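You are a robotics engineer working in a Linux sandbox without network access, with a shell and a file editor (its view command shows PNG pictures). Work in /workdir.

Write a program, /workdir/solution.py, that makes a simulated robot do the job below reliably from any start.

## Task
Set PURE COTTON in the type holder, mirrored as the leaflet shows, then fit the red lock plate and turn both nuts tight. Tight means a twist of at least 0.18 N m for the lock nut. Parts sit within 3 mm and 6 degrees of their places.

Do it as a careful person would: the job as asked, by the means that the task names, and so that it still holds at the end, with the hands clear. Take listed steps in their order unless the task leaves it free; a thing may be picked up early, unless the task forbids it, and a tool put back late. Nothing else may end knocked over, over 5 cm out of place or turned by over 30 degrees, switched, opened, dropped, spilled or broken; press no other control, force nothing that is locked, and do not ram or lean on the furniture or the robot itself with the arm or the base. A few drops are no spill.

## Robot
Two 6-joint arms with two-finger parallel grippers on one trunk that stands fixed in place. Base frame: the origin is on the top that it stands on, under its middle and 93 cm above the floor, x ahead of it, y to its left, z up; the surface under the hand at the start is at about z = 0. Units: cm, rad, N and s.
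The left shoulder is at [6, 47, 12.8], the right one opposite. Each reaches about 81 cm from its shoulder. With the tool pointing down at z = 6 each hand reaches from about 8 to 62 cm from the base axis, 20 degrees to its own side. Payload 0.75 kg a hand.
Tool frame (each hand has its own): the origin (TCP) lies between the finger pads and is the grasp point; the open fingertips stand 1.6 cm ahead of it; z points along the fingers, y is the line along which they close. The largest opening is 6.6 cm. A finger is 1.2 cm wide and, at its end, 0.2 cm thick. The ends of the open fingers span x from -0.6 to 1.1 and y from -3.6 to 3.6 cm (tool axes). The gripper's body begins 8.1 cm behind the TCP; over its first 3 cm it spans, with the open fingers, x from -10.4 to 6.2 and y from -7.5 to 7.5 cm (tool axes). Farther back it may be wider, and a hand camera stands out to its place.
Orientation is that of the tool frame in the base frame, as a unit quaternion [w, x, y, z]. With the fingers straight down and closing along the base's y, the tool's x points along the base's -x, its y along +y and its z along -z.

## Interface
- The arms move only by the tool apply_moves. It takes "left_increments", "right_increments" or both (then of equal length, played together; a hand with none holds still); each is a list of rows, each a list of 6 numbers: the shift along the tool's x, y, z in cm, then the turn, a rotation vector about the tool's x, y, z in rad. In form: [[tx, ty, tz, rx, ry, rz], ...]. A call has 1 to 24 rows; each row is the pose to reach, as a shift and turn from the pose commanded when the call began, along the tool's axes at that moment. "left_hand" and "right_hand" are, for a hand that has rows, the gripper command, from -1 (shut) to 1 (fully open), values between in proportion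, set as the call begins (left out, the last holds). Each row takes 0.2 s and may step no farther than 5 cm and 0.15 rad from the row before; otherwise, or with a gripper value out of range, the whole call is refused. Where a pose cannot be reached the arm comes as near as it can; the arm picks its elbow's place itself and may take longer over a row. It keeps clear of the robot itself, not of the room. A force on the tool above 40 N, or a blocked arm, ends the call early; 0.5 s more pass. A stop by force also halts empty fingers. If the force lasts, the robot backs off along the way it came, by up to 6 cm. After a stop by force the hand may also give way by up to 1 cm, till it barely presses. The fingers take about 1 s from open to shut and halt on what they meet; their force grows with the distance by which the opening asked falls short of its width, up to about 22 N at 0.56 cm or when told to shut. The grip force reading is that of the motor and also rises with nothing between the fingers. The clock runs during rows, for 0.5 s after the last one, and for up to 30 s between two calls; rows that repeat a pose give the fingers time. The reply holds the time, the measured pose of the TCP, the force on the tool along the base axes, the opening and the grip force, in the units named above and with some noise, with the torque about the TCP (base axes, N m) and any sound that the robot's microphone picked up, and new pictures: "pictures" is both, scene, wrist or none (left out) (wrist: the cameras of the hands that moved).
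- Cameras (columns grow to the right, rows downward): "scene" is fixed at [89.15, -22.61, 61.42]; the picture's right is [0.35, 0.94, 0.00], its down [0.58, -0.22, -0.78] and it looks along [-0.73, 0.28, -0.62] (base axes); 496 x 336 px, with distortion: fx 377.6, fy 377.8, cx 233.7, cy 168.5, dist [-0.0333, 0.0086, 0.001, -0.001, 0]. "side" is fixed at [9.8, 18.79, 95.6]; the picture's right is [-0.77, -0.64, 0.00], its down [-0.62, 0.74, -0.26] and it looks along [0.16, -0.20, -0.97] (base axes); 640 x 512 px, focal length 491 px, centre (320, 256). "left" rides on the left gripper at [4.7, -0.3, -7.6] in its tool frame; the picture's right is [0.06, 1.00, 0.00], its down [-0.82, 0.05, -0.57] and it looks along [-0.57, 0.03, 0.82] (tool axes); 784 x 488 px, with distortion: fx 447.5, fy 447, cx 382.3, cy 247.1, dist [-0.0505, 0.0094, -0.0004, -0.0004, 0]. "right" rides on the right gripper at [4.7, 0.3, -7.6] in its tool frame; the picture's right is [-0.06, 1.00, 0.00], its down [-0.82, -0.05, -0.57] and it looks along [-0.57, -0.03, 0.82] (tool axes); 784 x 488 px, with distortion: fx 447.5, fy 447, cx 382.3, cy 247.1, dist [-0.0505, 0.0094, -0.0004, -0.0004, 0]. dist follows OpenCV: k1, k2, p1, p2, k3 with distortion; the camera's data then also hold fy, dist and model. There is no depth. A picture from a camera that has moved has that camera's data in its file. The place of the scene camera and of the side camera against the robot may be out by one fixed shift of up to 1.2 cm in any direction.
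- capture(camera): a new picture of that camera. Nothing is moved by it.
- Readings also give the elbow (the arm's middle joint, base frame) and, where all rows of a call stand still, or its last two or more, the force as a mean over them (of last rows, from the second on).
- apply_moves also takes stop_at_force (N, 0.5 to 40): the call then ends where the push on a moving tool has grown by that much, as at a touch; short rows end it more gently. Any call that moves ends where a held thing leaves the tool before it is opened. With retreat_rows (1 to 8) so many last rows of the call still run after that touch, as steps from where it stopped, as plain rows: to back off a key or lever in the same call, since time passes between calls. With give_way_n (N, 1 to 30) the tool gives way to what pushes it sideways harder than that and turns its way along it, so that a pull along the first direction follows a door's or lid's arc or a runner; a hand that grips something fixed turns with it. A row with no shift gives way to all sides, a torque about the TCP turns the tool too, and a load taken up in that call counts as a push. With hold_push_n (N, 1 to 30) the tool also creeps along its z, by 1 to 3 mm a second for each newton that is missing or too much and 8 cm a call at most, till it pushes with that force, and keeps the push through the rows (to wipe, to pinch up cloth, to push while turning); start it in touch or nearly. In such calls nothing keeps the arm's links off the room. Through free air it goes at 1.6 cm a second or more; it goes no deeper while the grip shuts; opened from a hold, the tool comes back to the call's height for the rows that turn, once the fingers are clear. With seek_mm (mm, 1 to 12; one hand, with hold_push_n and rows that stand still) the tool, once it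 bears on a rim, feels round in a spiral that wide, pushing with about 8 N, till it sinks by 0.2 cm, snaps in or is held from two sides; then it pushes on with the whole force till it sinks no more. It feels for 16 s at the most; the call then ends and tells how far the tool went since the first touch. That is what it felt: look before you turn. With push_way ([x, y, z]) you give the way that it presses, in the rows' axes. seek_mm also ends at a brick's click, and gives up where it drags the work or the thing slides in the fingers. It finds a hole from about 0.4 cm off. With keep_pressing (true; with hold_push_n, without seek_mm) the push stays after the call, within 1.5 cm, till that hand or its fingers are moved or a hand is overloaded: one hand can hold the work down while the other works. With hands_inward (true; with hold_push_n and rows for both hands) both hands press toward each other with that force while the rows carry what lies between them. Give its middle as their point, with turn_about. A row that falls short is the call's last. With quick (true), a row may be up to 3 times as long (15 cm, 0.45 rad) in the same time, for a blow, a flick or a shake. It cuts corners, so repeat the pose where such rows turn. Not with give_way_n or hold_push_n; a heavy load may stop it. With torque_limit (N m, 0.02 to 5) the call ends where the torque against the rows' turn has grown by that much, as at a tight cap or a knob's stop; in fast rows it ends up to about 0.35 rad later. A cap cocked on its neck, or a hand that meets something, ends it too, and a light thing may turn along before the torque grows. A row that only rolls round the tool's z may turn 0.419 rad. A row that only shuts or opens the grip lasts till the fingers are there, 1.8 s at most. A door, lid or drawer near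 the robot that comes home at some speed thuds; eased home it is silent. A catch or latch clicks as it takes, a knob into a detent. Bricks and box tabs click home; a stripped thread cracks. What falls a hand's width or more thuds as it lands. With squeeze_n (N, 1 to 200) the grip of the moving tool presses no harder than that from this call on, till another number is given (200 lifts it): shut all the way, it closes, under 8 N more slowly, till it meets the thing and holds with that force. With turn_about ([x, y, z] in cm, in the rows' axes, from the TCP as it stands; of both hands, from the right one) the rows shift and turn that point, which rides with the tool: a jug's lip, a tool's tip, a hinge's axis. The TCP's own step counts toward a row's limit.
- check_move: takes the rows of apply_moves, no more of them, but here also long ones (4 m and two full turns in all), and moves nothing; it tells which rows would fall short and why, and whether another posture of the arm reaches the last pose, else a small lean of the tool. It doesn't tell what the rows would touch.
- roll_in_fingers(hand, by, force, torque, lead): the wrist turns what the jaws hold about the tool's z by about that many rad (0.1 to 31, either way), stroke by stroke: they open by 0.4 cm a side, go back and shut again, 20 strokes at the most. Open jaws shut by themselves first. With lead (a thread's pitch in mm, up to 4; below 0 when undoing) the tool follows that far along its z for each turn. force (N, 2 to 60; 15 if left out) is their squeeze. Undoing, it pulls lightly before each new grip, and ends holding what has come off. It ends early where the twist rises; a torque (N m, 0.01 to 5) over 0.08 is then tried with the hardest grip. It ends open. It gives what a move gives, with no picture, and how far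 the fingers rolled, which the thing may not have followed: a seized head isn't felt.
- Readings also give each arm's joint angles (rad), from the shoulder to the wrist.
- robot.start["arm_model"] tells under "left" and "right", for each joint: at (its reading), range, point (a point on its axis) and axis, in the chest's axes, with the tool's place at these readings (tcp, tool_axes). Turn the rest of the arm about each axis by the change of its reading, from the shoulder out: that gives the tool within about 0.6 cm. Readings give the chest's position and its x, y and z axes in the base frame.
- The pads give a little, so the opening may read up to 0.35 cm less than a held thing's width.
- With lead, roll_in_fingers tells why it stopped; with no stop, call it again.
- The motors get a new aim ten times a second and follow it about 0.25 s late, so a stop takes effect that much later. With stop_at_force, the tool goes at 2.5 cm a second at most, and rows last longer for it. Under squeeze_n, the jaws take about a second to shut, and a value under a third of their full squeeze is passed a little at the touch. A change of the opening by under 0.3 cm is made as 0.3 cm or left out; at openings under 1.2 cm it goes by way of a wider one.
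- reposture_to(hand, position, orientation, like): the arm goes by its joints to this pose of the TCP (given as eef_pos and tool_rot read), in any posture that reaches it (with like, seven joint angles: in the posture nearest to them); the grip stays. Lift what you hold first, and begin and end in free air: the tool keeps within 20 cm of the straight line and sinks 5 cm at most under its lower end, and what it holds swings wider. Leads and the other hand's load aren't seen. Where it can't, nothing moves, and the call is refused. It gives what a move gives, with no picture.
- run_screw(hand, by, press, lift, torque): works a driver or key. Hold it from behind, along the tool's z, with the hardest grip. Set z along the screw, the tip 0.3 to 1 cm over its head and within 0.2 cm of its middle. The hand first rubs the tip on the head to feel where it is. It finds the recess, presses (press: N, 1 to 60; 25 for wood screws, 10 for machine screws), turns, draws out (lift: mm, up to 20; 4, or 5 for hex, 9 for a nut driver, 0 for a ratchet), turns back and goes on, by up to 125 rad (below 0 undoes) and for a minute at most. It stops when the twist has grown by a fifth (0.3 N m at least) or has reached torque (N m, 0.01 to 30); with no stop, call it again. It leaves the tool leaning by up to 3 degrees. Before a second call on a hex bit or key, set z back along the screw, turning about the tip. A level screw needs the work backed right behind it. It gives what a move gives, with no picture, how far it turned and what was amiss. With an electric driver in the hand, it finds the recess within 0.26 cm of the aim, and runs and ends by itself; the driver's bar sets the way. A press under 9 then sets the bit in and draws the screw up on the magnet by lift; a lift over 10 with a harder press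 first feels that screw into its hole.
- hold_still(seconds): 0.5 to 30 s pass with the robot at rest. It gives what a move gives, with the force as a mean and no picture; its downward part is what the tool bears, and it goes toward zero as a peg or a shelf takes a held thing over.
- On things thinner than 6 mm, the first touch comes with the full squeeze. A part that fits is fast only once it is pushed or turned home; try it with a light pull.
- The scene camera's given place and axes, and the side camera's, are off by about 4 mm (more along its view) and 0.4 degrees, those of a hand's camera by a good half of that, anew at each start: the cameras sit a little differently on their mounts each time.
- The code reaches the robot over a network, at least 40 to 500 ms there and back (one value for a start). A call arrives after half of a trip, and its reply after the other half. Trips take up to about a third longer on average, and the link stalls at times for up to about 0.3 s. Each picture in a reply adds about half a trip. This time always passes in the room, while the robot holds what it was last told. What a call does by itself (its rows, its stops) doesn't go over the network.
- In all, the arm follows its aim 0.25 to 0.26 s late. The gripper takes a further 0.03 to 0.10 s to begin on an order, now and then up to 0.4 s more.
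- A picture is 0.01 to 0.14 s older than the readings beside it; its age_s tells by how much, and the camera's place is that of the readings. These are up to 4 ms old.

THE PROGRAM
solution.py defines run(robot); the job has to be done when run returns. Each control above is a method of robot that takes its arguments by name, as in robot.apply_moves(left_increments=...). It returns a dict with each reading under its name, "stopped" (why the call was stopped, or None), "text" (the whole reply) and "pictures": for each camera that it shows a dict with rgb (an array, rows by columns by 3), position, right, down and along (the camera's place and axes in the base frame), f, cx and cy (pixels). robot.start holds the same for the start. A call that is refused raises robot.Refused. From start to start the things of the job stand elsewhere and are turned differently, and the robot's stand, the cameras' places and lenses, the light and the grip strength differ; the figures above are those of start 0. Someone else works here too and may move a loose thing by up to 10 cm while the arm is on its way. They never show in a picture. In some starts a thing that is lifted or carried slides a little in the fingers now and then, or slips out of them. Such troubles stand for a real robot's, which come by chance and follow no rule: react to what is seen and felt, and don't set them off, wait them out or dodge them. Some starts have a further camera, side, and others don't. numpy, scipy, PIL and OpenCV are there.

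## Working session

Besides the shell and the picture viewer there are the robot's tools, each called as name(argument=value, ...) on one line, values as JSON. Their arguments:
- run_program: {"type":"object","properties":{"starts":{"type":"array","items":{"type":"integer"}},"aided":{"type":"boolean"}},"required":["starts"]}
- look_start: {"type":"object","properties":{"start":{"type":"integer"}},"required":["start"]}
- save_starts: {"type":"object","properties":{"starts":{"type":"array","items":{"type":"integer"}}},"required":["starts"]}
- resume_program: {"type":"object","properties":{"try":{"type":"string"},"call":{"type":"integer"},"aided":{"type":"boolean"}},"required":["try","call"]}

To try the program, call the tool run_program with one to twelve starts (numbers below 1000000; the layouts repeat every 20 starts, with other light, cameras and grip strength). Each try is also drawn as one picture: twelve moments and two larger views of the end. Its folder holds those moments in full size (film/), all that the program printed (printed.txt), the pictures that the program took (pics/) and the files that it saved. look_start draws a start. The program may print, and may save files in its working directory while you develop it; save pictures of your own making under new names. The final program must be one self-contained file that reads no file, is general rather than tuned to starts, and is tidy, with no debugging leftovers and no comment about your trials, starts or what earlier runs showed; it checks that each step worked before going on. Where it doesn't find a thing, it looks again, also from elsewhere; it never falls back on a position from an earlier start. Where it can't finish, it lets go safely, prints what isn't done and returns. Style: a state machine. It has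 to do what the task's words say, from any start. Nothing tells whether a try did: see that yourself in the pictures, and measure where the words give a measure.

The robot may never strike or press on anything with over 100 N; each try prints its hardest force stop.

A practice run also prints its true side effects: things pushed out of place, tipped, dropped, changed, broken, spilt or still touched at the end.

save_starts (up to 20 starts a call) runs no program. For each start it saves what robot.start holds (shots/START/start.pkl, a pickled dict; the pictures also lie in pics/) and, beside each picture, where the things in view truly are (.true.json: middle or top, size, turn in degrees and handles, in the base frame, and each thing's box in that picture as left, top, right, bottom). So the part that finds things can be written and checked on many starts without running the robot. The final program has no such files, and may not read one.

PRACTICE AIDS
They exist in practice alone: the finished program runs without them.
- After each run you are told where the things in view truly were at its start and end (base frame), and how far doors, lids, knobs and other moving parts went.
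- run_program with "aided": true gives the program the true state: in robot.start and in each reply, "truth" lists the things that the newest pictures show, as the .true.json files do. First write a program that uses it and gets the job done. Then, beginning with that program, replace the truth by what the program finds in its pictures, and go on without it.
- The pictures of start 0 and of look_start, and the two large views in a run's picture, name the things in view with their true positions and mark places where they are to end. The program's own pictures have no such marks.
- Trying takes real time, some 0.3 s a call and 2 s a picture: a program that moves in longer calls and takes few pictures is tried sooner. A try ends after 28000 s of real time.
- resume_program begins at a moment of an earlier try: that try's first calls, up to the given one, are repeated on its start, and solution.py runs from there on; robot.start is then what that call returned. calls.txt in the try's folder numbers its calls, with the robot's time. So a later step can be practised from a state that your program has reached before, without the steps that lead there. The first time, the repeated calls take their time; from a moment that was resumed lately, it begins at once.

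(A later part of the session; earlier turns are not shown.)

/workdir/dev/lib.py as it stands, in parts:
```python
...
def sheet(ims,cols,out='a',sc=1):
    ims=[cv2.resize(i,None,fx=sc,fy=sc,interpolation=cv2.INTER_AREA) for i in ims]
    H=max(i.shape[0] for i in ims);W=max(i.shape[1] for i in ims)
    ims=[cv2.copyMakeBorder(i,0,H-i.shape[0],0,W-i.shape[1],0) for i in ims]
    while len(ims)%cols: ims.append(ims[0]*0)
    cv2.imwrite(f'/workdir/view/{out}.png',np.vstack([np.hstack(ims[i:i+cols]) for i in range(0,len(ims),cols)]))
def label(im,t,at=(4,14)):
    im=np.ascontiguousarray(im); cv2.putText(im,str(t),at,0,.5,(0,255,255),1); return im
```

run_program(starts=[240,243,246,247,248,249,251,254,257,259])

```text
start 240: the program ran to its end; ended at 1638 s after 833 calls; force stops 0; side effects: none; picture: runs/047_start240/film.png
truly, at the start (base frame, cm): type holder middle [26.1, -6.6, 2.7], turned 83.0 degrees; diamond type middle [20.3, 20.9, 1.1], turned 166.0 degrees; letter e type middle [36.6, -12.0, 2.3], turned -56.0 degrees; letter r type middle [51.8, 9.3, 1.1], turned 84.0 degrees; letter u type middle [35.3, -7.8, 2.3], turned 149.0 degrees; letter p type middle [43.5, 14.7, 2.3], turned -13.0 degrees; diamond type middle [34.8, 2.5, 2.3], turned 118.0 degrees; letter n type middle [34.4, 7.8, 2.3], turned -156.0 degrees; letter o type middle [21.1, 13.5, 2.3], turned 174.0 degrees; letter t type middle [46.6, -23.5, 2.3], turned 113.0 degrees; letter t type middle [27.5, 14.6, 2.3], turned 131.0 degrees; letter o type middle [38.7, -25.2, 2.3], turned 28.0 degrees; letter c type middle [17.5, -0.8, 2.3], turned 150.0 degrees; lock plate middle [46.0, 1.1, 1.6], turned 17.0 degrees; lock nut middle [45.2, -8.9, 1.8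], turned -105.0 degrees; lock nut middle [32.2, -23.1, 1.8], turned 40.0 degrees
truly, at the end (base frame, cm): type holder middle [25.8, -7.2, 2.7], turned 83.0 degrees; diamond type middle [23.9, -4.7, 3.3], turned 83.0 degrees; letter e type middle [22.9, -11.9, 3.3], turned 83.0 degrees; letter r type middle [23.2, -10.2, 3.3], turned 83.0 degrees; letter u type middle [23.4, -8.4, 3.3], turned 83.0 degrees; letter p type middle [23.6, -6.6, 3.3], turned 83.0 degrees; diamond type middle [22.7, -13.8, 3.3], turned 83.0 degrees; letter n type middle [27.2, -14.4, 3.3], turned -97.0 degrees; letter o type middle [27.4, -12.5, 3.3], turned -97.0 degrees; letter t type middle [27.8, -8.9, 3.3], turned 83.0 degrees; letter t type middle [27.7, -10.6, 3.3], turned 83.0 degrees; letter o type middle [28.1, -7.1, 3.3], turned 83.0 degrees; letter c type middle [28.3, -5.1, 3.3], turned 83.0 degrees; lock plate middle [26.6, -1.1, 2.5], turned 83.0 degrees; lock nut middle [29.5, -0.5, 3.6], turned -89.0 degrees; lock nut middle [24.0, 0.2, 3.6], turned 115.0 degrees
set_part: the T has not gone in
pick: the diamond slipped out of the left hand
pick: the lock nut slipped out of the right hand
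The type is set, the plate is fitted and both nuts are tight.

start 243: the program ran to its end; ended at 1359 s after 680 calls; force stops 0; side effects: none; picture: runs/047_start243/film.png
truly, at the start (base frame, cm): type holder middle [32.8, 5.9, 2.7], turned -176.0 degrees; diamond type middle [42.1, -8.1, 2.3], turned -175.0 degrees; letter e type middle [37.8, -2.1, 2.3], turned 109.0 degrees; letter r type middle [46.7, 1.0, 2.3], turned -140.0 degrees; letter u type middle [50.7, -15.7, 2.3], turned 120.0 degrees; letter p type middle [35.5, -13.7, 2.3], turned -105.0 degrees; diamond type middle [43.9, -18.7, 2.3], turned -26.0 degrees; letter n type middle [28.8, -22.3, 2.3], turned -68.0 degrees; letter o type middle [22.9, 17.5, 2.3], turned 115.0 degrees; letter t type middle [18.5, -20.8, 0.8], turned -177.0 degrees; letter t type middle [18.4, 24.3, 1.1], turned -111.0 degrees; letter o type middle [51.3, 4.1, 2.3], turned -103.0 degrees; letter c type middle [30.8, -10.8, 2.3], turned 162.0 degrees; lock plate middle [50.4, 11.6, 1.6], turned -99.0 degrees; lock nut middle [48.0, -9.7, 1.8], turned 46.0 degrees; lock nut middle [20.1, 6.6, 1.1], turned -137.0 degrees
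truly, at the end (base frame, cm): type holder middle [32.9, 5.4, 2.7], turned -174.0 degrees; diamond type middle [30.9, 2.9, 3.3], turned -174.0 degrees; letter e type middle [38.1, 3.7, 3.3], turned -174.0 degrees; letter r type middle [36.4, 3.6, 3.3], turned -174.0 degrees; letter u type middle [34.6, 3.4, 3.3], turned -174.0 degrees; letter p type middle [32.7, 3.1, 3.3], turned -174.0 degrees; diamond type middle [39.9, 3.9, 3.3], turned 6.0 degrees; letter n type middle [39.5, 8.5, 3.3], turned 6.0 degrees; letter o type middle [37.6, 8.2, 3.3], turned -174.0 degrees; letter t type middle [35.7, 8.0, 3.3], turned -174.0 degrees; letter t type middle [34.0, 7.8, 3.3], turned -174.0 degrees; letter o type middle [32.2, 7.6, 3.3], turned -174.0 degrees; letter c type middle [30.2, 7.4, 3.3], turned -173.0 degrees; lock plate middle [26.8, 4.7, 2.5], turned -174.0 degrees; lock nut middle [26.0, 1.9, 3.6], turned 105.0 degrees; lock nut middle [25.4, 7.4, 3.6], turned -134.0 degrees
set_part: the diamond slipped out of the right hand
pick: the T slipped out of the left hand
The type is set, the plate is fitted and both nuts are tight.

start 246: the program ran to its end; ended at 1555 s after 670 calls; force stops 0; side effects: none; picture: runs/047_start246/film.png
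truly, at the start (base frame, cm): type holder middle [39.1, -6.1, 2.7], turned -96.0 degrees; diamond type middle [23.8, -0.7, 2.3], turned 30.0 degrees; letter e type middle [52.3, -16.7, 2.3], turned -24.0 degrees; letter r type middle [29.0, 19.2, 2.3], turned 39.0 degrees; letter u type middle [23.1, -21.8, 2.3], turned -14.0 degrees; letter p type middle [55.9, -5.8, 0.9], turned 72.0 degrees; diamond type middle [47.7, -11.4, 2.3], turned 97.0 degrees; letter n type middle [18.3, -17.0, 1.1], turned -70.0 degrees; letter o type middle [42.3, 9.9, 2.3], turned -62.0 degrees; letter t type middle [30.6, -10.9, 2.3], turned -31.0 degrees; letter t type middle [33.4, 14.3, 2.3], turned 66.0 degrees; letter o type middle [49.1, -6.2, 2.3], turned 123.0 degrees; letter c type middle [26.1, 5.8, 2.3], turned 113.0 degrees; lock plate middle [50.9, 10.3, 1.6], turned 177.0 degrees; lock nut middle [43.9, 20.6, 1.8], turned 98.0 degrees; lock nut middle [48.6, 19.3, 1.8], turned -154.0 degrees
truly, at the end (base frame, cm): type holder middle [39.0, -5.7, 2.7], turned -97.0 degrees; diamond type middle [42.2, 0.8, 3.3], turned 82.0 degrees; letter e type middle [41.9, -1.0, 3.3], turned -98.0 degrees; letter r type middle [41.7, -2.7, 3.3], turned -98.0 degrees; letter u type middle [41.5, -4.5, 3.3], turned -98.0 degrees; letter p type middle [41.2, -6.3, 3.3], turned -98.0 degrees; diamond type middle [41.0, -8.2, 3.3], turned 82.0 degrees; letter n type middle [37.7, 1.5, 3.3], turned 83.0 degrees; letter o type middle [36.7, -5.8, 3.3], turned -97.0 degrees; letter t type middle [37.2, -2.3, 3.3], turned -97.0 degrees; letter t type middle [37.0, -4.0, 3.3], turned -97.0 degrees; letter o type middle [37.5, -0.4, 3.3], turned 83.0 degrees; letter c type middle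 [36.5, -7.8, 3.3], turned -97.0 degrees; lock plate middle [38.2, -11.7, 2.5], turned -97.0 degrees; lock nut middle [35.3, -12.4, 3.6], turned -4.0 degrees; lock nut middle [40.9, -13.2, 3.6], turned 64.0 degrees
the P does not sit in its place
The type is set, the plate is fitted and both nuts are tight.

start 247: the program ran to its end; ended at 1382 s after 584 calls; force stops 0; side effects: none; picture: runs/047_start247/film.png
truly, at the start (base frame, cm): type holder middle [29.0, -4.4, 2.7], turned -90.0 degrees; diamond type middle [18.1, 0.7, 2.3], turned 166.0 degrees; letter e type middle [30.3, -30.0, 0.8], turned -83.0 degrees; letter r type middle [13.6, 17.1, 0.9], turned 83.0 degrees; letter u type middle [41.0, -19.4, 2.3], turned 55.0 degrees; letter p type middle [19.9, 16.3, 2.3], turned 117.0 degrees; diamond type middle [35.0, -16.7, 2.3], turned 113.0 degrees; letter n type middle [20.6, -15.7, 2.3], turned -108.0 degrees; letter o type middle [40.2, -13.9, 2.3], turned 57.0 degrees; letter t type middle [39.9, -27.3, 2.3], turned 23.0 degrees; letter t type middle [47.9, 12.3, 2.3], turned 34.0 degrees; letter o type middle [18.8, 11.2, 2.3], turned 68.0 degrees; letter c type middle [39.3, 15.1, 2.3], turned -36.0 degrees; lock plate middle [27.8, 12.2, 1.6], turned -175.0 degrees; lock nut middle [37.6, -7.8, 1.8], turned -172.0 degrees; lock nut middle [47.2, -3.4, 1.8], turned -30.0 degrees
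truly, at the end (base frame, cm): type holder middle [28.6, -4.7, 2.7], turned -92.0 degrees; diamond type middle [31.1, 2.0, 3.3], turned -92.0 degrees; letter e type middle [31.0, 0.2, 3.3], turned -92.0 degrees; letter r type middle [30.9, -1.5, 3.3], turned -92.0 degrees; letter u type middle [30.9, -3.4, 3.3], turned -92.0 degrees; letter p type middle [30.8, -5.2, 3.3], turned -92.0 degrees; diamond type middle [30.8, -7.1, 3.3], turned 88.0 degrees; letter n type middle [26.6, 2.3, 3.3], turned -92.0 degrees; letter o type middle [26.3, -5.1, 3.3], turned 88.0 degrees; letter t type middle [26.4, -3.2, 3.3], turned -92.0 degrees; letter t type middle [26.4, -1.5, 3.3], turned -92.0 degrees; letter o type middle [26.5, 0.3, 3.3], turned 88.0 degrees; letter c type middle [26.2, -7.0, 3.3], turned -92.0 degrees; lock plate middle [28.4, -10.9, 2.5], turned -92.0 degrees; lock nut middle [31.1, -12.0, 3.6], turned 165.0 degrees; lock nut middle [25.5, -11.8, 3.6], turned 34.0 degrees
The type is set, the plate is fitted and both nuts are tight.

start 248: the program ran to its end; ended at 1253 s after 670 calls; force stops 0; side effects: none; picture: runs/047_start248/film.png
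truly, at the start (base frame, cm): type holder middle [29.0, -4.4, 2.7], turned -90.0 degrees; diamond type middle [36.9, -14.7, 2.3], turned -7.0 degrees; letter e type middle [48.2, -12.2, 2.3], turned 42.0 degrees; letter r type middle [18.3, -1.3, 2.3], turned -72.0 degrees; letter u type middle [13.2, -11.8, 1.1], turned 77.0 degrees; letter p type middle [47.1, -6.4, 2.3], turned 63.0 degrees; diamond type middle [13.3, -23.6, 1.1], turned -119.0 degrees; letter n type middle [21.9, -21.6, 2.3], turned 129.0 degrees; letter o type middle [24.7, 11.2, 2.3], turned 47.0 degrees; letter t type middle [43.1, -20.3, 2.3], turned 56.0 degrees; letter t type middle [40.5, 17.1, 2.3], turned -101.0 degrees; letter o type middle [28.8, -30.1, 1.1], turned 148.0 degrees; letter c type middle [13.4, -4.8, 0.9], turned -177.0 degrees; lock plate middle [43.0, 2.1, 1.6], turned -54.0 degrees; lock nut middle [20.3, -11.8, 1.8], turned 159.0 degrees; lock nut middle [30.7, -23.3, 1.8], turned 95.0 degrees
truly, at the end (base frame, cm): type holder middle [28.7, -4.8, 2.7], turned -93.0 degrees; diamond type middle [31.2, 2.0, 3.3], turned 87.0 degrees; letter e type middle [31.1, 0.1, 3.3], turned -93.0 degrees; letter r type middle [31.1, -1.6, 3.3], turned -93.0 degrees; letter u type middle [31.0, -3.4, 3.3], turned -93.0 degrees; letter p type middle [30.9, -5.2, 3.3], turned -93.0 degrees; diamond type middle [30.8, -7.3, 3.3], turned 87.0 degrees; letter n type middle [26.7, 2.3, 3.3], turned 87.0 degrees; letter o type middle [26.7, 0.3, 3.3], turned 87.0 degrees; letter t type middle [26.5, -1.6, 3.3], turned -93.0 degrees; letter t type middle [26.5, -3.2, 3.3], turned -93.0 degrees; letter o type middle [26.4, -5.1, 3.3], turned 87.0 degrees; letter c type middle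 [26.3, -7.1, 3.3], turned -92.0 degrees; lock plate middle [28.4, -10.9, 2.5], turned -92.0 degrees; lock nut middle [25.5, -11.8, 3.6], turned 150.0 degrees; lock nut middle [31.1, -12.1, 3.6], turned 112.0 degrees
The type is set, the plate is fitted and both nuts are tight.

start 249: the program ran to its end; ended at 1507 s after 753 calls; force stops 0; side effects: none; picture: runs/047_start249/film.png
truly, at the start (base frame, cm): type holder middle [34.0, 0.6, 2.7], turned -90.0 degrees; diamond type middle [37.0, 19.2, 2.3], turned 178.0 degrees; letter e type middle [26.5, 1.7, 2.3], turned 134.0 degrees; letter r type middle [55.6, 12.1, 0.9], turned -103.0 degrees; letter u type middle [28.1, -15.7, 2.3], turned 75.0 degrees; letter p type middle [18.8, -9.3, 1.1], turned -90.0 degrees; diamond type middle [47.0, -21.3, 2.3], turned 7.0 degrees; letter n type middle [23.8, -6.0, 2.3], turned 65.0 degrees; letter o type middle [22.3, 1.1, 2.3], turned 172.0 degrees; letter t type middle [38.8, -21.8, 2.3], turned 72.0 degrees; letter t type middle [53.6, -0.3, 2.3], turned 15.0 degrees; letter o type middle [33.7, -21.8, 2.3], turned 10.0 degrees; letter c type middle [22.7, 20.4, 2.3], turned 116.0 degrees; lock plate middle [45.9, 3.0, 1.6], turned -107.0 degrees; lock nut middle [31.7, 14.3, 1.8], turned 8.0 degrees; lock nut middle [35.4, -16.1, 1.8], turned -97.0 degrees
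truly, at the end (base frame, cm): type holder middle [34.0, 1.2, 2.7], turned -91.0 degrees; diamond type middle [36.3, -1.2, 3.3], turned 89.0 degrees; letter e type middle [36.4, 6.2, 3.3], turned -91.0 degrees; letter r type middle [36.3, 4.5, 3.3], turned -91.0 degrees; letter u type middle [36.3, 2.6, 3.3], turned -91.0 degrees; letter p type middle [36.3, 0.8, 3.3], turned -91.0 degrees; diamond type middle [36.4, 8.0, 3.3], turned 89.0 degrees; letter n type middle [31.9, 8.2, 3.3], turned 89.0 degrees; letter o type middle [31.8, 0.8, 3.3], turned 89.0 degrees; letter t type middle [31.8, 4.3, 3.3], turned -91.0 degrees; letter t type middle [31.8, 2.7, 3.3], turned -91.0 degrees; letter o type middle [31.9, 6.2, 3.3], turned -91.0 degrees; letter c type middle [31.7, -1.2, 3.3], turned -91.0 degrees; lock plate middle [33.9, -4.7, 3.8], turned -93.0 degrees; lock nut middle [31.7, 14.3, 1.8], turned 8.0 degrees; lock nut middle [35.4, -16.1, 1.8], turned -97.0 degrees
pick: the O slipped out of the left hand
the lock plate does not sit in its place
Not done: the lock plate is not in its place; the lock nut is not in its place; the lock nut is not in its place.

start 251: the program ran to its end; ended at 1603 s after 757 calls; force stops 0; side effects: none; picture: runs/047_start251/film.png
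truly, at the start (base frame, cm): type holder middle [27.4, -0.4, 2.7], turned -76.0 degrees; diamond type middle [52.1, 12.2, 2.3], turned 94.0 degrees; letter e type middle [53.6, -13.4, 2.3], turned -40.0 degrees; letter r type middle [45.8, 17.7, 2.3], turned 18.0 degrees; letter u type middle [32.8, -25.1, 1.1], turned -22.0 degrees; letter p type middle [40.1, -0.8, 2.3], turned -83.0 degrees; diamond type middle [39.5, -15.5, 2.3], turned -74.0 degrees; letter n type middle [41.5, -25.0, 1.0], turned -27.0 degrees; letter o type middle [37.4, -6.8, 2.3], turned 47.0 degrees; letter t type middle [34.8, -16.7, 2.3], turned -104.0 degrees; letter t type middle [46.6, 23.2, 2.3], turned 97.0 degrees; letter o type middle [28.4, -14.9, 2.3], turned 96.0 degrees; letter c type middle [50.0, 17.2, 2.3], turned -111.0 degrees; lock plate middle [47.5, 5.8, 1.6], turned 81.0 degrees; lock nut middle [40.3, 20.1, 1.8], turned 108.0 degrees; lock nut middle [22.3, 11.9, 1.8], turned -178.0 degrees
truly, at the end (base frame, cm): type holder middle [27.2, -0.1, 2.7], turned -78.0 degrees; diamond type middle [29.9, -1.8, 3.3], turned 102.0 degrees; letter e type middle [28.4, 5.3, 3.3], turned -78.0 degrees; letter r type middle [28.7, 3.6, 3.3], turned -78.0 degrees; letter u type middle [29.1, 1.8, 3.3], turned -78.0 degrees; letter p type middle [29.5, 0.0, 3.3], turned -78.0 degrees; diamond type middle [28.0, 7.1, 3.3], turned -78.0 degrees; letter n type middle [23.5, 6.2, 3.3], turned 102.0 degrees; letter o type middle [23.9, 4.3, 3.3], turned 102.0 degrees; letter t type middle [24.3, 2.5, 3.3], turned -78.0 degrees; letter t type middle [24.7, 0.8, 3.3], turned -78.0 degrees; letter o type middle [25.1, -1.0, 3.3], turned 102.0 degrees; letter c type middle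 [25.5, -2.9, 3.3], turned -78.0 degrees; lock plate middle [28.5, -6.1, 2.5], turned -78.0 degrees; lock nut middle [26.0, -7.7, 3.6], turned 146.0 degrees; lock nut middle [31.5, -6.5, 3.6], turned -175.0 degrees
set_part: the diamond slipped out of the left hand
pick: the part was not gripped
The type is set, the plate is fitted and both nuts are tight.

start 254: the program ran to its end; ended at 1341 s after 686 calls; force stops 0; side effects: none; picture: runs/047_start254/film.png
truly, at the start (base frame, cm): type holder middle [27.4, -3.7, 2.7], turned -26.0 degrees; diamond type middle [18.6, 21.0, 1.0], turned 156.0 degrees; letter e type middle [46.0, -18.2, 2.3], turned -28.0 degrees; letter r type middle [30.5, 25.7, 0.9], turned 62.0 degrees; letter u type middle [28.6, 10.6, 2.3], turned 99.0 degrees; letter p type middle [51.7, -1.0, 2.3], turned 76.0 degrees; diamond type middle [46.3, -13.8, 2.3], turned 90.0 degrees; letter n type middle [40.9, -24.8, 1.0], turned 71.0 degrees; letter o type middle [47.8, 13.0, 2.3], turned 28.0 degrees; letter t type middle [42.6, -7.3, 2.3], turned 52.0 degrees; letter t type middle [50.1, 16.9, 2.3], turned -13.0 degrees; letter o type middle [42.7, 1.1, 2.3], turned 71.0 degrees; letter c type middle [36.0, 21.3, 2.3], turned 177.0 degrees; lock plate middle [21.2, 10.3, 1.6], turned 2.0 degrees; lock nut middle [38.2, 11.3, 1.8], turned -55.0 degrees; lock nut middle [52.7, 9.2, 1.8], turned -176.0 degrees
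truly, at the end (base frame, cm): type holder middle [27.3, -3.2, 2.7], turned -26.0 degrees; diamond type middle [30.4, -2.1, 3.3], turned -26.0 degrees; letter e type middle [23.8, 1.1, 3.3], turned -26.0 degrees; letter r type middle [25.3, 0.3, 3.3], turned -26.0 degrees; letter u type middle [27.0, -0.5, 3.3], turned -26.0 degrees; letter p type middle [28.7, -1.3, 3.3], turned -26.0 degrees; diamond type middle [22.1, 1.9, 3.3], turned 154.0 degrees; letter n type middle [20.1, -2.2, 3.3], turned 154.0 degrees; letter o type middle [21.9, -3.0, 3.3], turned -26.0 degrees; letter t type middle [25.1, -4.5, 3.3], turned -26.0 degrees; letter t type middle [23.6, -3.8, 3.3], turned -26.0 degrees; letter o type middle [26.8, -5.4, 3.3], turned 154.0 degrees; letter c type middle [28.5, -6.2, 3.3], turned -26.0 degrees; lock plate middle [32.9, -5.8, 2.5], turned -26.0 degrees; lock nut middle [32.6, -8.8, 3.6], turned -104.0 degrees; lock nut middle [35.0, -3.8, 3.6], turned 137.0 degrees
pick: the part was not gripped
The type is set, the plate is fitted and both nuts are tight.

start 257: the program ran to its end; ended at 1435 s after 615 calls; force stops 0; side effects: none; picture: runs/047_start257/film.png
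truly, at the start (base frame, cm): type holder middle [23.5, -1.5, 2.7], turned -99.0 degrees; diamond type middle [42.1, -2.0, 2.3], turned -27.0 degrees; letter e type middle [33.5, -3.6, 2.3], turned 52.0 degrees; letter r type middle [41.3, 18.7, 2.3], turned -167.0 degrees; letter u type middle [33.1, -25.1, 1.1], turned -9.0 degrees; letter p type middle [25.9, 26.0, 0.9], turned -106.0 degrees; diamond type middle [46.3, -21.2, 2.3], turned -114.0 degrees; letter n type middle [51.5, -15.3, 2.3], turned 123.0 degrees; letter o type middle [49.7, 16.8, 2.3], turned 85.0 degrees; letter t type middle [39.1, -25.1, 0.8], turned 2.0 degrees; letter t type middle [32.4, 13.9, 2.3], turned -161.0 degrees; letter o type middle [39.7, 2.0, 2.3], turned 78.0 degrees; letter c type middle [39.8, 9.8, 2.3], turned 139.0 degrees; lock plate middle [47.0, 7.5, 1.6], turned -90.0 degrees; lock nut middle [53.7, -4.6, 1.8], turned 13.0 degrees; lock nut middle [45.6, -16.6, 1.8], turned -75.0 degrees
truly, at the end (base frame, cm): type holder middle [23.2, -1.2, 2.7], turned -101.0 degrees; diamond type middle [26.7, 5.1, 3.3], turned -101.0 degrees; letter e type middle [26.3, 3.3, 3.3], turned -101.0 degrees; letter r type middle [26.0, 1.6, 3.3], turned -101.0 degrees; letter u type middle [25.7, -0.2, 3.3], turned -101.0 degrees; letter p type middle [25.4, -2.0, 3.3], turned -101.0 degrees; diamond type middle [25.0, -3.9, 3.3], turned -101.0 degrees; letter n type middle [22.3, 6.0, 3.3], turned -101.0 degrees; letter o type middle [20.9, -1.2, 3.3], turned 79.0 degrees; letter t type middle [21.2, 0.6, 3.3], turned -101.0 degrees; letter t type middle [21.6, 2.3, 3.3], turned -101.0 degrees; letter o type middle [22.0, 4.1, 3.3], turned 79.0 degrees; letter c type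 middle [20.5, -3.1, 3.3], turned -101.0 degrees; lock plate middle [22.1, -7.3, 2.5], turned -101.0 degrees; lock nut middle [19.1, -7.7, 3.6], turned 82.0 degrees; lock nut middle [24.6, -8.8, 3.6], turned -34.0 degrees
The type is set, the plate is fitted and both nuts are tight.

start 259: the program ran to its end; ended at 1752 s after 877 calls; force stops 0; side effects: none; picture: runs/047_start259/film.png
truly, at the start (base frame, cm): type holder middle [29.0, -4.4, 2.7], turned -90.0 degrees; diamond type middle [47.8, 3.0, 2.3], turned 31.0 degrees; letter e type middle [42.2, -21.5, 2.3], turned -95.0 degrees; letter r type middle [24.2, -19.8, 2.3], turned 17.0 degrees; letter u type middle [19.6, -9.3, 2.3], turned -67.0 degrees; letter p type middle [20.3, 8.2, 2.3], turned 3.0 degrees; diamond type middle [47.8, -19.3, 2.3], turned -26.0 degrees; letter n type middle [45.3, -2.0, 2.3], turned -44.0 degrees; letter o type middle [13.3, 3.8, 1.1], turned 109.0 degrees; letter t type middle [36.3, -22.7, 2.3], turned 89.0 degrees; letter t type middle [16.5, 15.3, 2.3], turned 76.0 degrees; letter o type middle [19.5, -15.6, 2.3], turned 123.0 degrees; letter c type middle [19.5, 3.3, 2.3], turned 51.0 degrees; lock plate middle [43.0, 14.9, 1.6], turned -98.0 degrees; lock nut middle [44.5, -6.0, 1.8], turned -179.0 degrees; lock nut middle [41.1, -0.7, 1.8], turned -166.0 degrees
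truly, at the end (base frame, cm): type holder middle [28.9, -3.7, 2.7], turned -92.0 degrees; diamond type middle [31.0, -6.1, 3.3], turned 88.0 degrees; letter e type middle [31.3, 1.3, 3.3], turned -92.0 degrees; letter r type middle [31.2, -0.4, 3.3], turned -92.0 degrees; letter u type middle [31.1, -2.3, 3.3], turned -92.0 degrees; letter p type middle [31.1, -4.1, 3.3], turned -92.0 degrees; diamond type middle [31.4, 3.1, 3.3], turned 88.0 degrees; letter n type middle [26.8, 3.4, 3.3], turned -92.0 degrees; letter o type middle [26.6, -4.0, 3.3], turned -92.0 degrees; letter t type middle [26.7, -2.2, 3.3], turned -92.0 degrees; letter t type middle [26.7, -0.5, 3.3], turned -92.0 degrees; letter o type middle [26.8, 1.4, 3.3], turned 88.0 degrees; letter c type middle [26.5, -6.0, 3.3], turned -92.0 degrees; lock plate middle [28.6, -9.8, 2.5], turned -92.0 degrees; lock nut middle [31.4, -11.0, 3.6], turned 112.0 degrees; lock nut middle [25.8, -10.7, 3.6], turned 109.0 degrees
the C does not sit in its place
Not done: the lock plate is not in its place.
```

```bash
cd /workdir; cat dev/lib.py | head -50; for s in 249 259; do echo; ls runs/047_start$s/pics/*.png | tail -150 | xargs -n1 basename | sed 's/.png//' | tr '\n' ' '; done
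```

```text
import glob,pickle,sys,time
exec(''.join(open(f).read() for f in sorted(glob.glob('/workdir/src/*.py'))))
np.set_printoptions(precision=2,suppress=True,linewidth=170)
def load(s): return pickle.load(open(f'/workdir/shots/{s}/start.pkl','rb'))
def views(run):
    L=pickle.load(open(f'/workdir/runs/{run}/log.pkl','rb'))
    for tag,c,r in L:
        for h,p in r.get('pictures',{}).items():
            v=View(p); v.tag=tag; v.cmd=c; v.r=r; v.h=h; yield v
def draw(v,cam,bodies,im=None,col=(0,0,255),sc=1):
    if im is None: im=cv2.resize(v.rgb[:,:,::-1],None,fx=sc,fy=sc,interpolation=cv2.INTER_CUBIC)
    for b in bodies:
        for p in visible_edges(v,cam,b,bodies)[1]:
            p=(p+.5)*sc-.5; cv2.circle(im,(int(p[0]*16),int(p[1]*16)),16,col,-1,cv2.LINE_AA,4)
    return im
def sheet(ims,cols,out='a',sc=1):
    ims=[cv2.resize(i,None,fx=sc,fy=sc,interpolation=cv2.INTER_AREA) for i in ims]
    H=max(i.shape[0] for i in ims);W=max(i.shape[1] for i in ims)
    ims=[cv2.copyMakeBorder(i,0,H-i.shape[0],0,W-i.shape[1],0) for i in ims]
    while len(ims)%cols: ims.append(ims[0]*0)
    cv2.imwrite(f'/workdir/view/{out}.png',np.vstack([np.hstack(ims[i:i+cols]) for i in range(0,len(ims),cols)]))
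def label(im,t,at=(4,14)):
    im=np.ascontiguousarray(im); cv2.putText(im,str(t),at,0,.5,(0,255,255),1); return im

432_left 437_left 439_left 442_right 444_right 452_right 459_right 461_right 468_right 470_right 479_right 483_right 486_left 493_left 495_left 500_left 505_left 507_left 509_left 511_left 518_left 520_left 525_left 530_left 533_left 535_left 537_left 540_left 542_left 547_right 549_right 551_right 553_right 555_right 557_right 559_right 561_right 563_right 565_right 570_left 572_left 574_left 576_left 578_left 580_left 583_left 585_left 587_left 589_left 591_left 593_left 596_left 598_left 600_left 602_left 604_left 606_left 608_left 610_left 614_right 617_right 619_right 621_right 624_right 626_right 628_right 630_right 632_right 634_right 636_right 638_right 640_right 642_right 644_right 646_right 648_right 650_right 654_left 657_left 659_left 661_left 663_left 665_left 667_left 669_left 671_left 673_left 678_right 680_right 682_right 684_right 686_right 688_right 690_right 692_right 694_right 696_right 698_right 700_right 702_right 707_left 709_left 711_left 713_left 715_left 718_left 720_left 722_left 724_left 726_left 728_left 731_left 733_left 735_left 737_left 739_left 741_left 743_left 745_left 748_right 750_right 753_right 755_right 757_right 760_right 762_right 765_right 767_right 769_right 771_right 773_right 775_right 777_right 779_right 781_right 783_right 786_right 788_right 790_right 794_left 796_left 798_left 800_left 802_left 805_left 807_left 809_left 811_left 813_left 815_left 
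514_right 520_right 525_right 530_right 536_right 541_right 546_right 551_right 557_right 564_right 570_right 578_right 580_right 584_right 589_right 591_right 594_right 597_right 605_right 611_right 616_right 621_right 626_right 634_right 641_right 647_right 653_right 656_right 658_right 660_right 669_right 671_right 682_right 686_right 688_right 690_right 692_right 695_right 697_right 699_right 701_right 703_right 705_right 707_right 709_right 713_left 716_left 718_left 720_left 722_left 724_left 726_left 728_left 732_left 734_left 736_left 738_left 740_left 742_left 744_left 746_left 748_left 751_right 753_right 755_right 757_right 759_right 761_right 763_right 765_right 767_right 770_right 772_right 774_right 776_right 778_right 780_right 784_left 786_left 788_left 790_left 792_left 794_left 796_left 798_left 800_left 802_left 804_left 806_left 809_left 811_left 813_left 815_left 817_left 819_left 822_right 824_right 826_right 829_right 831_right 833_right 835_right 837_right 839_right 841_right 843_right 845_right 847_right 850_right 852_right 854_right 856_right 858_right 862_left 864_left 866_left 868_left 870_left 872_left 874_left 876_left 878_left 880_left 882_left 884_left 886_left 888_left 890_left 892_left 896_right 899_right 901_right 903_right 905_right 907_right 909_right 911_right 913_right 915_right 917_right 919_right 921_right 923_right 925_right 927_right 929_right 933_left 936_left 938_left 940_left 
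```

View /workdir/runs/047_start249/film.png

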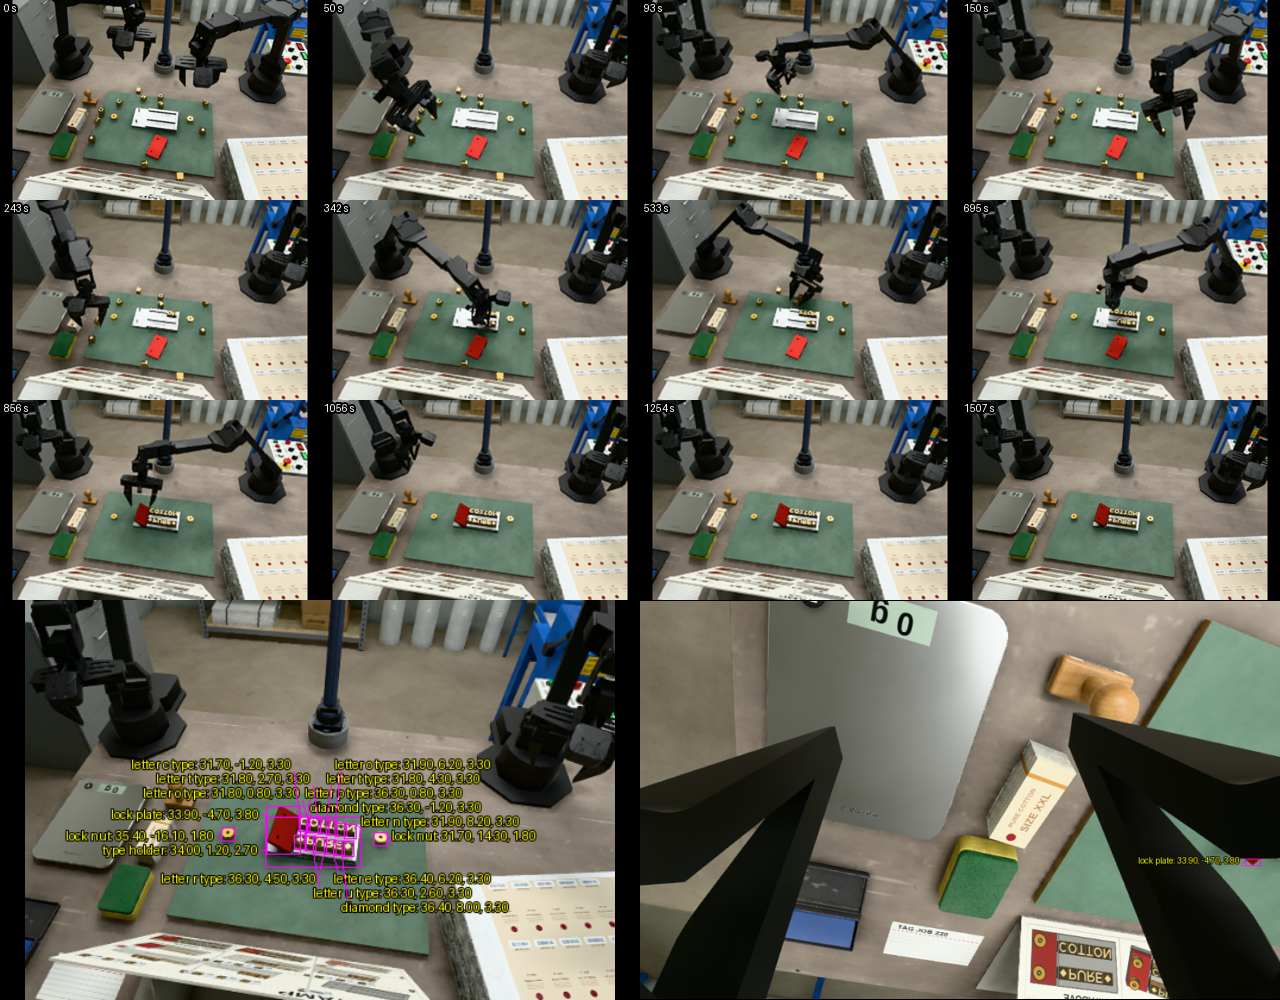

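```bash
cd /workdir/dev && cat > pp.py <<'EOF'
from lib import *
# pp.py RUN n n n : the program's own pictures
ims=[label(cv2.imread(glob.glob(f'/workdir/runs/{sys.argv[1]}/pics/{int(n):03d}_*.png')[0]),n) for n in sys.argv[2:]]
sheet(ims,2 if len(ims)<5 else 3,sc=1 if len(ims)<5 else .66)
EOF
python3 pp.py 047_start249 511 518 520 525 530 533 535 537 540; sed -n '440,485p' ../runs/047_start249/calls.txt | awk '{printf "%s %s %s | ", $1,$2,$4} END{print ""}'
```

```text
440 796.8 apply_moves | 441 800.7 apply_moves | 442 800.8 capture | 443 803.5 apply_moves | 444 803.6 capture | 445 805.5 apply_moves | 446 807.3 apply_moves | 447 808.7 apply_moves | 448 810.4 apply_moves | 449 810.5 capture | 450 812.6 apply_moves | 451 814.6 apply_moves | 452 816.2 apply_moves | 453 816.4 capture | 454 820.9 apply_moves | 455 821.1 capture | 456 824.8 apply_moves | 457 824.9 capture | 458 828.2 apply_moves | 459 828.3 capture | 460 830.7 apply_moves | 461 832.4 apply_moves | 462 834.4 apply_moves | 463 836.2 apply_moves | 464 838.1 apply_moves | 465 840.4 apply_moves | 466 840.5 capture | 467 843.0 apply_moves | 468 843.1 capture | 469 845.2 apply_moves | 470 847.1 apply_moves | 471 848.7 apply_moves | 472 850.1 apply_moves | 473 850.3 capture | 474 852.1 apply_moves | 475 854.2 apply_moves | 476 855.6 apply_moves | 477 855.7 capture | 478 861.9 apply_moves | 479 864.2 apply_moves | 480 864.3 capture | 481 868.4 apply_moves | 482 868.5 capture | 483 871.2 apply_moves | 484 871.3 capture | 485 877.6 apply_moves | 
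```

View /workdir/view/a.png

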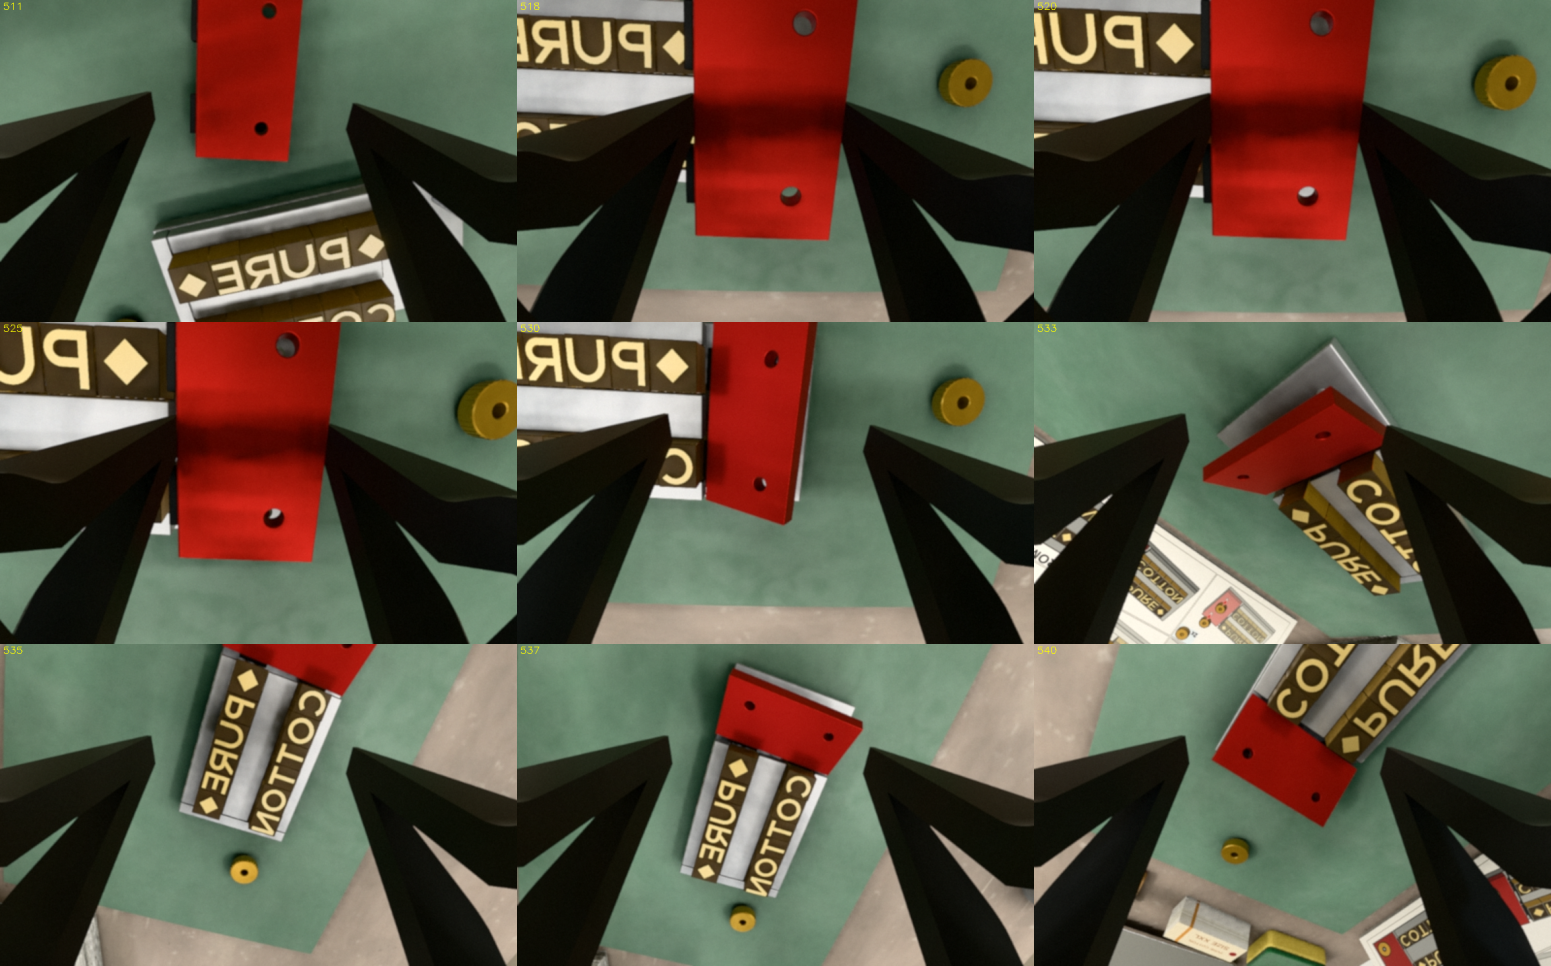

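```bash
cd /workdir/dev && cat ../src/c_vision.py | sed -n 1,233p; cat ../runs/047_start249/pics/525_left.json; grep -n "def runviews" -A14 exp.py
```

```text
# ---------------------------------------------------------------- pictures and edge fitting

class View:
    """One undistorted picture. `pose` is the camera's (axes: right, down, along) in the base frame."""

    def __init__(self, picture):
        self.K = np.array([[picture['f'], 0, picture['cx']], [0, picture.get('fy', picture['f']), picture['cy']], [0, 0, 1.]])
        self.focal = np.array([self.K[0, 0], self.K[1, 1]])
        self.rgb = cv2.undistort(np.ascontiguousarray(picture['rgb']), self.K, np.array(picture.get('dist', np.zeros(5)), float))
        self.size = np.array(self.rgb.shape[1::-1])
        u, _, vt = np.linalg.svd(np.c_[picture['right'], picture['down'], picture['along']])
        self.pose = pose(u @ vt, picture['position'])
        self.tone = np.sqrt(self.rgb.astype(np.float32) + 12)
        self.clear = np.zeros(self.rgb.shape[:2], bool)
        self.clear[4:-4, 4:-4] = True
        self._strength = None
        self.sort_colours()

    def sort_colours(self):
        """Masks of the green mat, of brass and of the red plate; the mat sets the white balance.

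        `warm` also takes in brass that glints, but the table too.
        """
        r, g, b = cv2.split(cv2.GaussianBlur(self.rgb.astype(np.float32), (0, 0), 0.8) + 4)
        green = (g > 1.1 * r) & (g > 1.03 * b)
        if green.sum() > 2000:
            r, b = r * 0.72 / np.median(r[green] / g[green]), b * 0.78 / np.median(b[green] / g[green])
        self.grey = (r + g + b) / 3
        self.green = (g > 1.19 * r) & (g > 1.08 * b)
        self.red = (r > 1.9 * g) & (r > 1.9 * b)
        self.warm = (r > 1.16 * b + 2) & (r > 0.87 * g) & (g > 0.58 * r)
        self.brass = self.warm & (b < 0.77 * g - 5)

    def pixels(self, in_camera):
        return in_camera[..., :2] / np.maximum(in_camera[..., 2:], 0.3) * self.focal + self.K[:2, 2]

    def project(self, points):
        return self.pixels(apply(inv(self.pose), points))

    def on_plane(self, pixels, z):
        rays = (np.atleast_2d(pixels) - self.K[:2, 2]) / self.focal
        rays = np.c_[rays, np.ones(len(rays))] @ self.pose[:3, :3].T
        return self.pose[:3, 3] + rays * ((z - self.pose[2, 3]) / np.minimum(rays[:, 2:], -1e-3))

    def ground(self, z):
        """For each pixel, the point that it shows on the level z."""
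        pixels = np.stack(np.meshgrid(*map(np.arange, self.size)), -1)
        return self.on_plane(pixels.reshape(-1, 2), z).reshape(*self.clear.shape, 3)

    def sample(self, image, pixels):
        grid = np.asarray(pixels, np.float32).reshape(-1, pixels.shape[-2], 2)
        out = cv2.remap(image, grid, None, cv2.INTER_LINEAR, borderMode=cv2.BORDER_REPLICATE)
        return out.reshape(pixels.shape[:-1] + image.shape[2:])

    def sees(self, pixels):
        at = np.clip(np.round(pixels), 0, self.size - 1).astype(int)
        return self.clear[at[..., 1], at[..., 0]]

    def scale(self, point):
        """Pixels per cm at a point."""
        return self.focal[0] / max(apply(inv(self.pose), point)[2], 1)

    def shadow(self, points, margin=0):
        """The part of the picture that a convex thing with these corners fills, widened by some pixels."""
        mask = np.zeros(self.clear.shape, np.uint8)
        hull = cv2.convexHull(np.round(np.clip(self.project(points), -5000, 5000)).astype(np.int32))
        cv2.fillConvexPoly(mask, hull, 1)
        if margin >= 1:
            cv2.polylines(mask, [hull], True, 1, 2 * int(margin))
        return mask > 0

    def rectify(self, image, T, xs, ys):
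        """The image as it lies on the xy plane of T (rows go with y), and where that plane is in sight."""
        pixels = self.project(apply(T, np.stack(np.meshgrid(xs, ys, [0.]), -1)[:, :, 0]))
        return self.sample(image.astype(np.float32), pixels), self.sees(pixels)

    def edge_maps(self):
        """Half-size maps of how much like an edge each spot is, for eight directions of the edge's normal."""
        if self._strength is None:
            small = cv2.pyrDown(self.tone)
            gx, gy = cv2.Sobel(small, cv2.CV_32F, 1, 0) / 8, cv2.Sobel(small, cv2.CV_32F, 0, 1) / 8
            maps = []
            for angle in np.arange(8) * np.pi / 8:
                c, s = np.float32(np.cos(angle)), np.float32(np.sin(angle))
                g = np.maximum(norm(gx * c + gy * s) - 0.7 * norm(gy * c - gx * s), 0)
                maps.append(cv2.GaussianBlur(cv2.dilate(g / (g + 0.35), np.ones((2, 2))), (0, 0), 1.2))
            self._strength = np.array(maps)
        return self._strength

    def find_edges(self, pixels, normals, reach):
        """Offset along each normal to the likeliest edge within reach, and that edge's strength."""
        steps = np.arange(-reach - 1.5, reach + 1.51, 0.5)
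        line = pixels[:, None] + steps[:, None] * normals[:, None]
        side = np.c_[-normals[:, 1], normals[:, 0]][:, None]
        profile = sum(self.sample(self.tone, line + k * side) for k in (-1.5, 0, 1.5)) / 3
        slope = norm(profile[:, 4:] - profile[:, :-4])
        steps = steps[3:-3]
        before, here, after = slope[:, :-2], slope[:, 1:-1], slope[:, 2:]
        peaks = here * ((here >= after) & (here > before))
        best = (np.sqrt(peaks) * np.exp(-0.5 * (steps / (0.8 * reach)) ** 2)).argmax(1)
        at = np.arange(len(best)), best
        fine = 0.25 * (before[at] - after[at]) / np.minimum(before[at] - 2 * here[at] + after[at], -1e-6)
        return steps[best] + np.clip(fine, -0.5, 0.5), peaks[at]


class Body:
    """A shape at a pose, with how far (shift and turn along its own axes) a fit may move it.

    The pose is in the base frame, or in the camera's frame if the body is held.
    """

    def __init__(self, shape, T, spread=None, held=False):
        self.shape, self.pose, self.held = shape, T.copy(), held
        self.spread = np.maximum(np.zeros(6) if spread is None else spread, 1e-5)
        self.score, self.count, self.error = 0., 0, np.zeros(6)

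    def in_camera(self, camera):
        return self.pose if self.held else inv(camera) @ self.pose


def blocked(eye, points, boxes):
    rays = points - eye
    rays = np.where(abs(rays) < 1e-9, 1e-9, rays)
    out = np.zeros(len(points), bool)
    for low, high in boxes:
        a, b = (np.add(low, 0.015) - eye) / rays, (np.subtract(high, 0.015) - eye) / rays
        out |= np.maximum(np.minimum(a, b).max(1), 0) < np.minimum(np.maximum(a, b).min(1), 1)
    return out


def visible_edges(view, camera, body, others):
    """The body's edge points that the camera can see: own coordinates, pixels and picture normals."""
    T = body.in_camera(camera)
    eye = inv(T)[:3, 3]
    points, tangents = body.shape.outline(eye)
    seen = apply(T, points)
    pixels = view.pixels(seen)
    along = view.pixels(seen + 0.01 * tangents @ T[:3, :3].T) - pixels
    good = (seen[:, 2] > 2) & view.sees(pixels) & (norm(along) * seen[:, 2] > 0.002 * view.focal[0])
    good &= ~blocked(eye, points, body.shape.boxes)
    for other in others:
        if other is not body and good.any():
            back = inv(other.in_camera(camera))
            good[good] = ~blocked(back[:3, 3], apply(back, seen[good]), other.shape.cover)
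    along = unit(along[good])
    return points[good], pixels[good], np.c_[along[:, 1], -along[:, 0]]


def fit(view, bodies, reaches=(6, 4, 3, 2), cover=(), doubt=None, start=None):
    """Move the bodies so that their edges lie on the picture's; sets each one's pose, score and error.

    With `doubt`, the covariance of the view's pose, the camera moves too, beginning at `start`.
    Returns the camera's pose and the information matrix of that pose which the picture gave.
    """
    camera = view.pose if start is None else start
    prior = np.diag(np.concatenate([np.full(6, 1e-5)] + [b.spread for b in bodies]) ** -2.)
    if doubt is not None:
        prior[:6, :6] = np.linalg.inv(doubt)
    moved = np.r_[pose_to_twist(inv(view.pose) @ camera), np.zeros(6 * len(bodies))]
    info = np.zeros_like(prior)
    everything = list(bodies) + list(cover)
    for reach in reaches:
        matches = []
        for body in bodies:
            points, pixels, normals = visible_edges(view, camera, body, everything)
            body.count = len(points)
            offset, strength = view.find_edges(pixels, normals, reach) if len(points) else (np.zeros(0), np.zeros(0))
            weight = np.clip((strength - 0.2) / 0.5, 0, 1)
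            matches.append((points, pixels + offset[:, None] * normals, normals, weight))
        for _ in range(3):
            info[:] = 0
            pull = np.zeros(len(prior))
            for k, (body, (points, targets, normals, weight)) in enumerate(zip(bodies, matches)):
                T = body.in_camera(camera)
                seen = apply(T, points)
                miss = ((view.pixels(seen) - targets) * normals).sum(1)
                slope = normals * view.focal / seen[:, 2:]
                slope = np.c_[slope, -(slope * seen[:, :2]).sum(1) / seen[:, 2]]
                own = slope @ T[:3, :3]
                J = np.c_[-slope, -np.cross(seen, slope), own, np.cross(points, own)]
                if body.held:
                    J[:, :6] = 0
                scale = max(0.6, reach / 4)
                w = weight / (1 + (miss / scale) ** 2) / (3 * scale) ** 2
                at = np.r_[:6, 6 * k + 6:6 * k + 12]
                info[np.ix_(at, at)] += J.T @ (J * w[:, None])
                pull[at] += J.T @ (w * miss)
                body.score = float((weight * np.exp(-0.5 * (miss / 1.1) ** 2)).sum() / max(len(points), 8))
            step = -np.linalg.solve(info + prior, pull + prior @ moved)
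            moved += step
            camera = camera @ twist_to_pose(step[:6])
            for k, body in enumerate(bodies):
                body.pose = body.pose @ twist_to_pose(step[6 * k + 6:6 * k + 12])
    covariance = np.linalg.inv(info + prior)
    for k, body in enumerate(bodies):
        body.error = np.sqrt(np.diag(covariance))[6 * k + 6:6 * k + 12]
    return camera, np.linalg.inv(covariance[:6, :6]) - prior[:6, :6]


def best_shifts(view, pixels, normals, reach, rolls=(0,), keep=3):
    """The rolls (about the picture's centre) and shifts that put most of these edge points on edges."""
    maps = view.edge_maps()
    steps = np.arange(-(reach // 3), reach // 3 + 1) * 3.
    grid = np.stack(np.meshgrid(steps, steps), -1).reshape(-1, 2)
    found = []
    for roll in rolls:
        turn = rot(Z * roll)[:2, :2]
        bins = np.round((np.arctan2(normals[:, 1], normals[:, 0]) + roll) / (np.pi / 8)).astype(int) % 8
        moved = (pixels - view.K[:2, 2]) @ turn.T + view.K[:2, 2] + grid[:, None]
        at = np.clip(np.round(moved / 2), 0, np.array(maps.shape[:0:-1]) - 1).astype(int)
        score = np.where(view.sees(moved), maps[bins, at[..., 1], at[..., 0]], 0.15).mean(1)
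        table = score.reshape(len(steps), -1).astype(np.float32)
        for i in np.flatnonzero(table == cv2.dilate(table, np.ones((3, 3)))):
            found.append((score[i], roll, grid[i]))
    return sorted(found, key=lambda f: -f[0])[:keep]


def camera_guesses(view, bodies, reach, rolls=(0,), keep=3, cover=()):
    """Camera poses, turned a little from the view's, under which the bodies' edges meet the picture's."""
    edges = [visible_edges(view, view.pose, body, list(bodies) + list(cover)) for body in bodies]
    pixels, normals = np.vstack([e[1] for e in edges]), np.vstack([e[2] for e in edges])
    if len(pixels) < 8:
        return [view.pose]
    every = max(1, len(pixels) // 200)
    middle = pixels.mean(0) - view.K[:2, 2]
    out = []
    for _, roll, by in best_shifts(view, pixels[::every], normals[::every], reach, rolls, keep):
        rolled = rot(Z * roll)[:2, :2] @ middle
        turn = turn_between(unit(np.r_[rolled / view.focal, 1]), unit(np.r_[(rolled + by) / view.focal, 1]))
        out.append(view.pose @ pose((turn @ rot(Z * roll)).T))
    return out


{"position": [34.49, -5.59, 14.83], "right": [-0.0102, -0.9987, 0.0501], "down": [-0.969, 0.0222, 0.2461], "along": [-0.2469, -0.0461, -0.9679], "f": 447.5, "cx": 382.3, "cy": 247.1, "fy": 447.0, "dist": [-0.0505, 0.0094, -0.0004, -0.0004, 0], "model": "radial", "age_s": 0.045}96:def runviews(run): return Lazy(rundata(run))
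```

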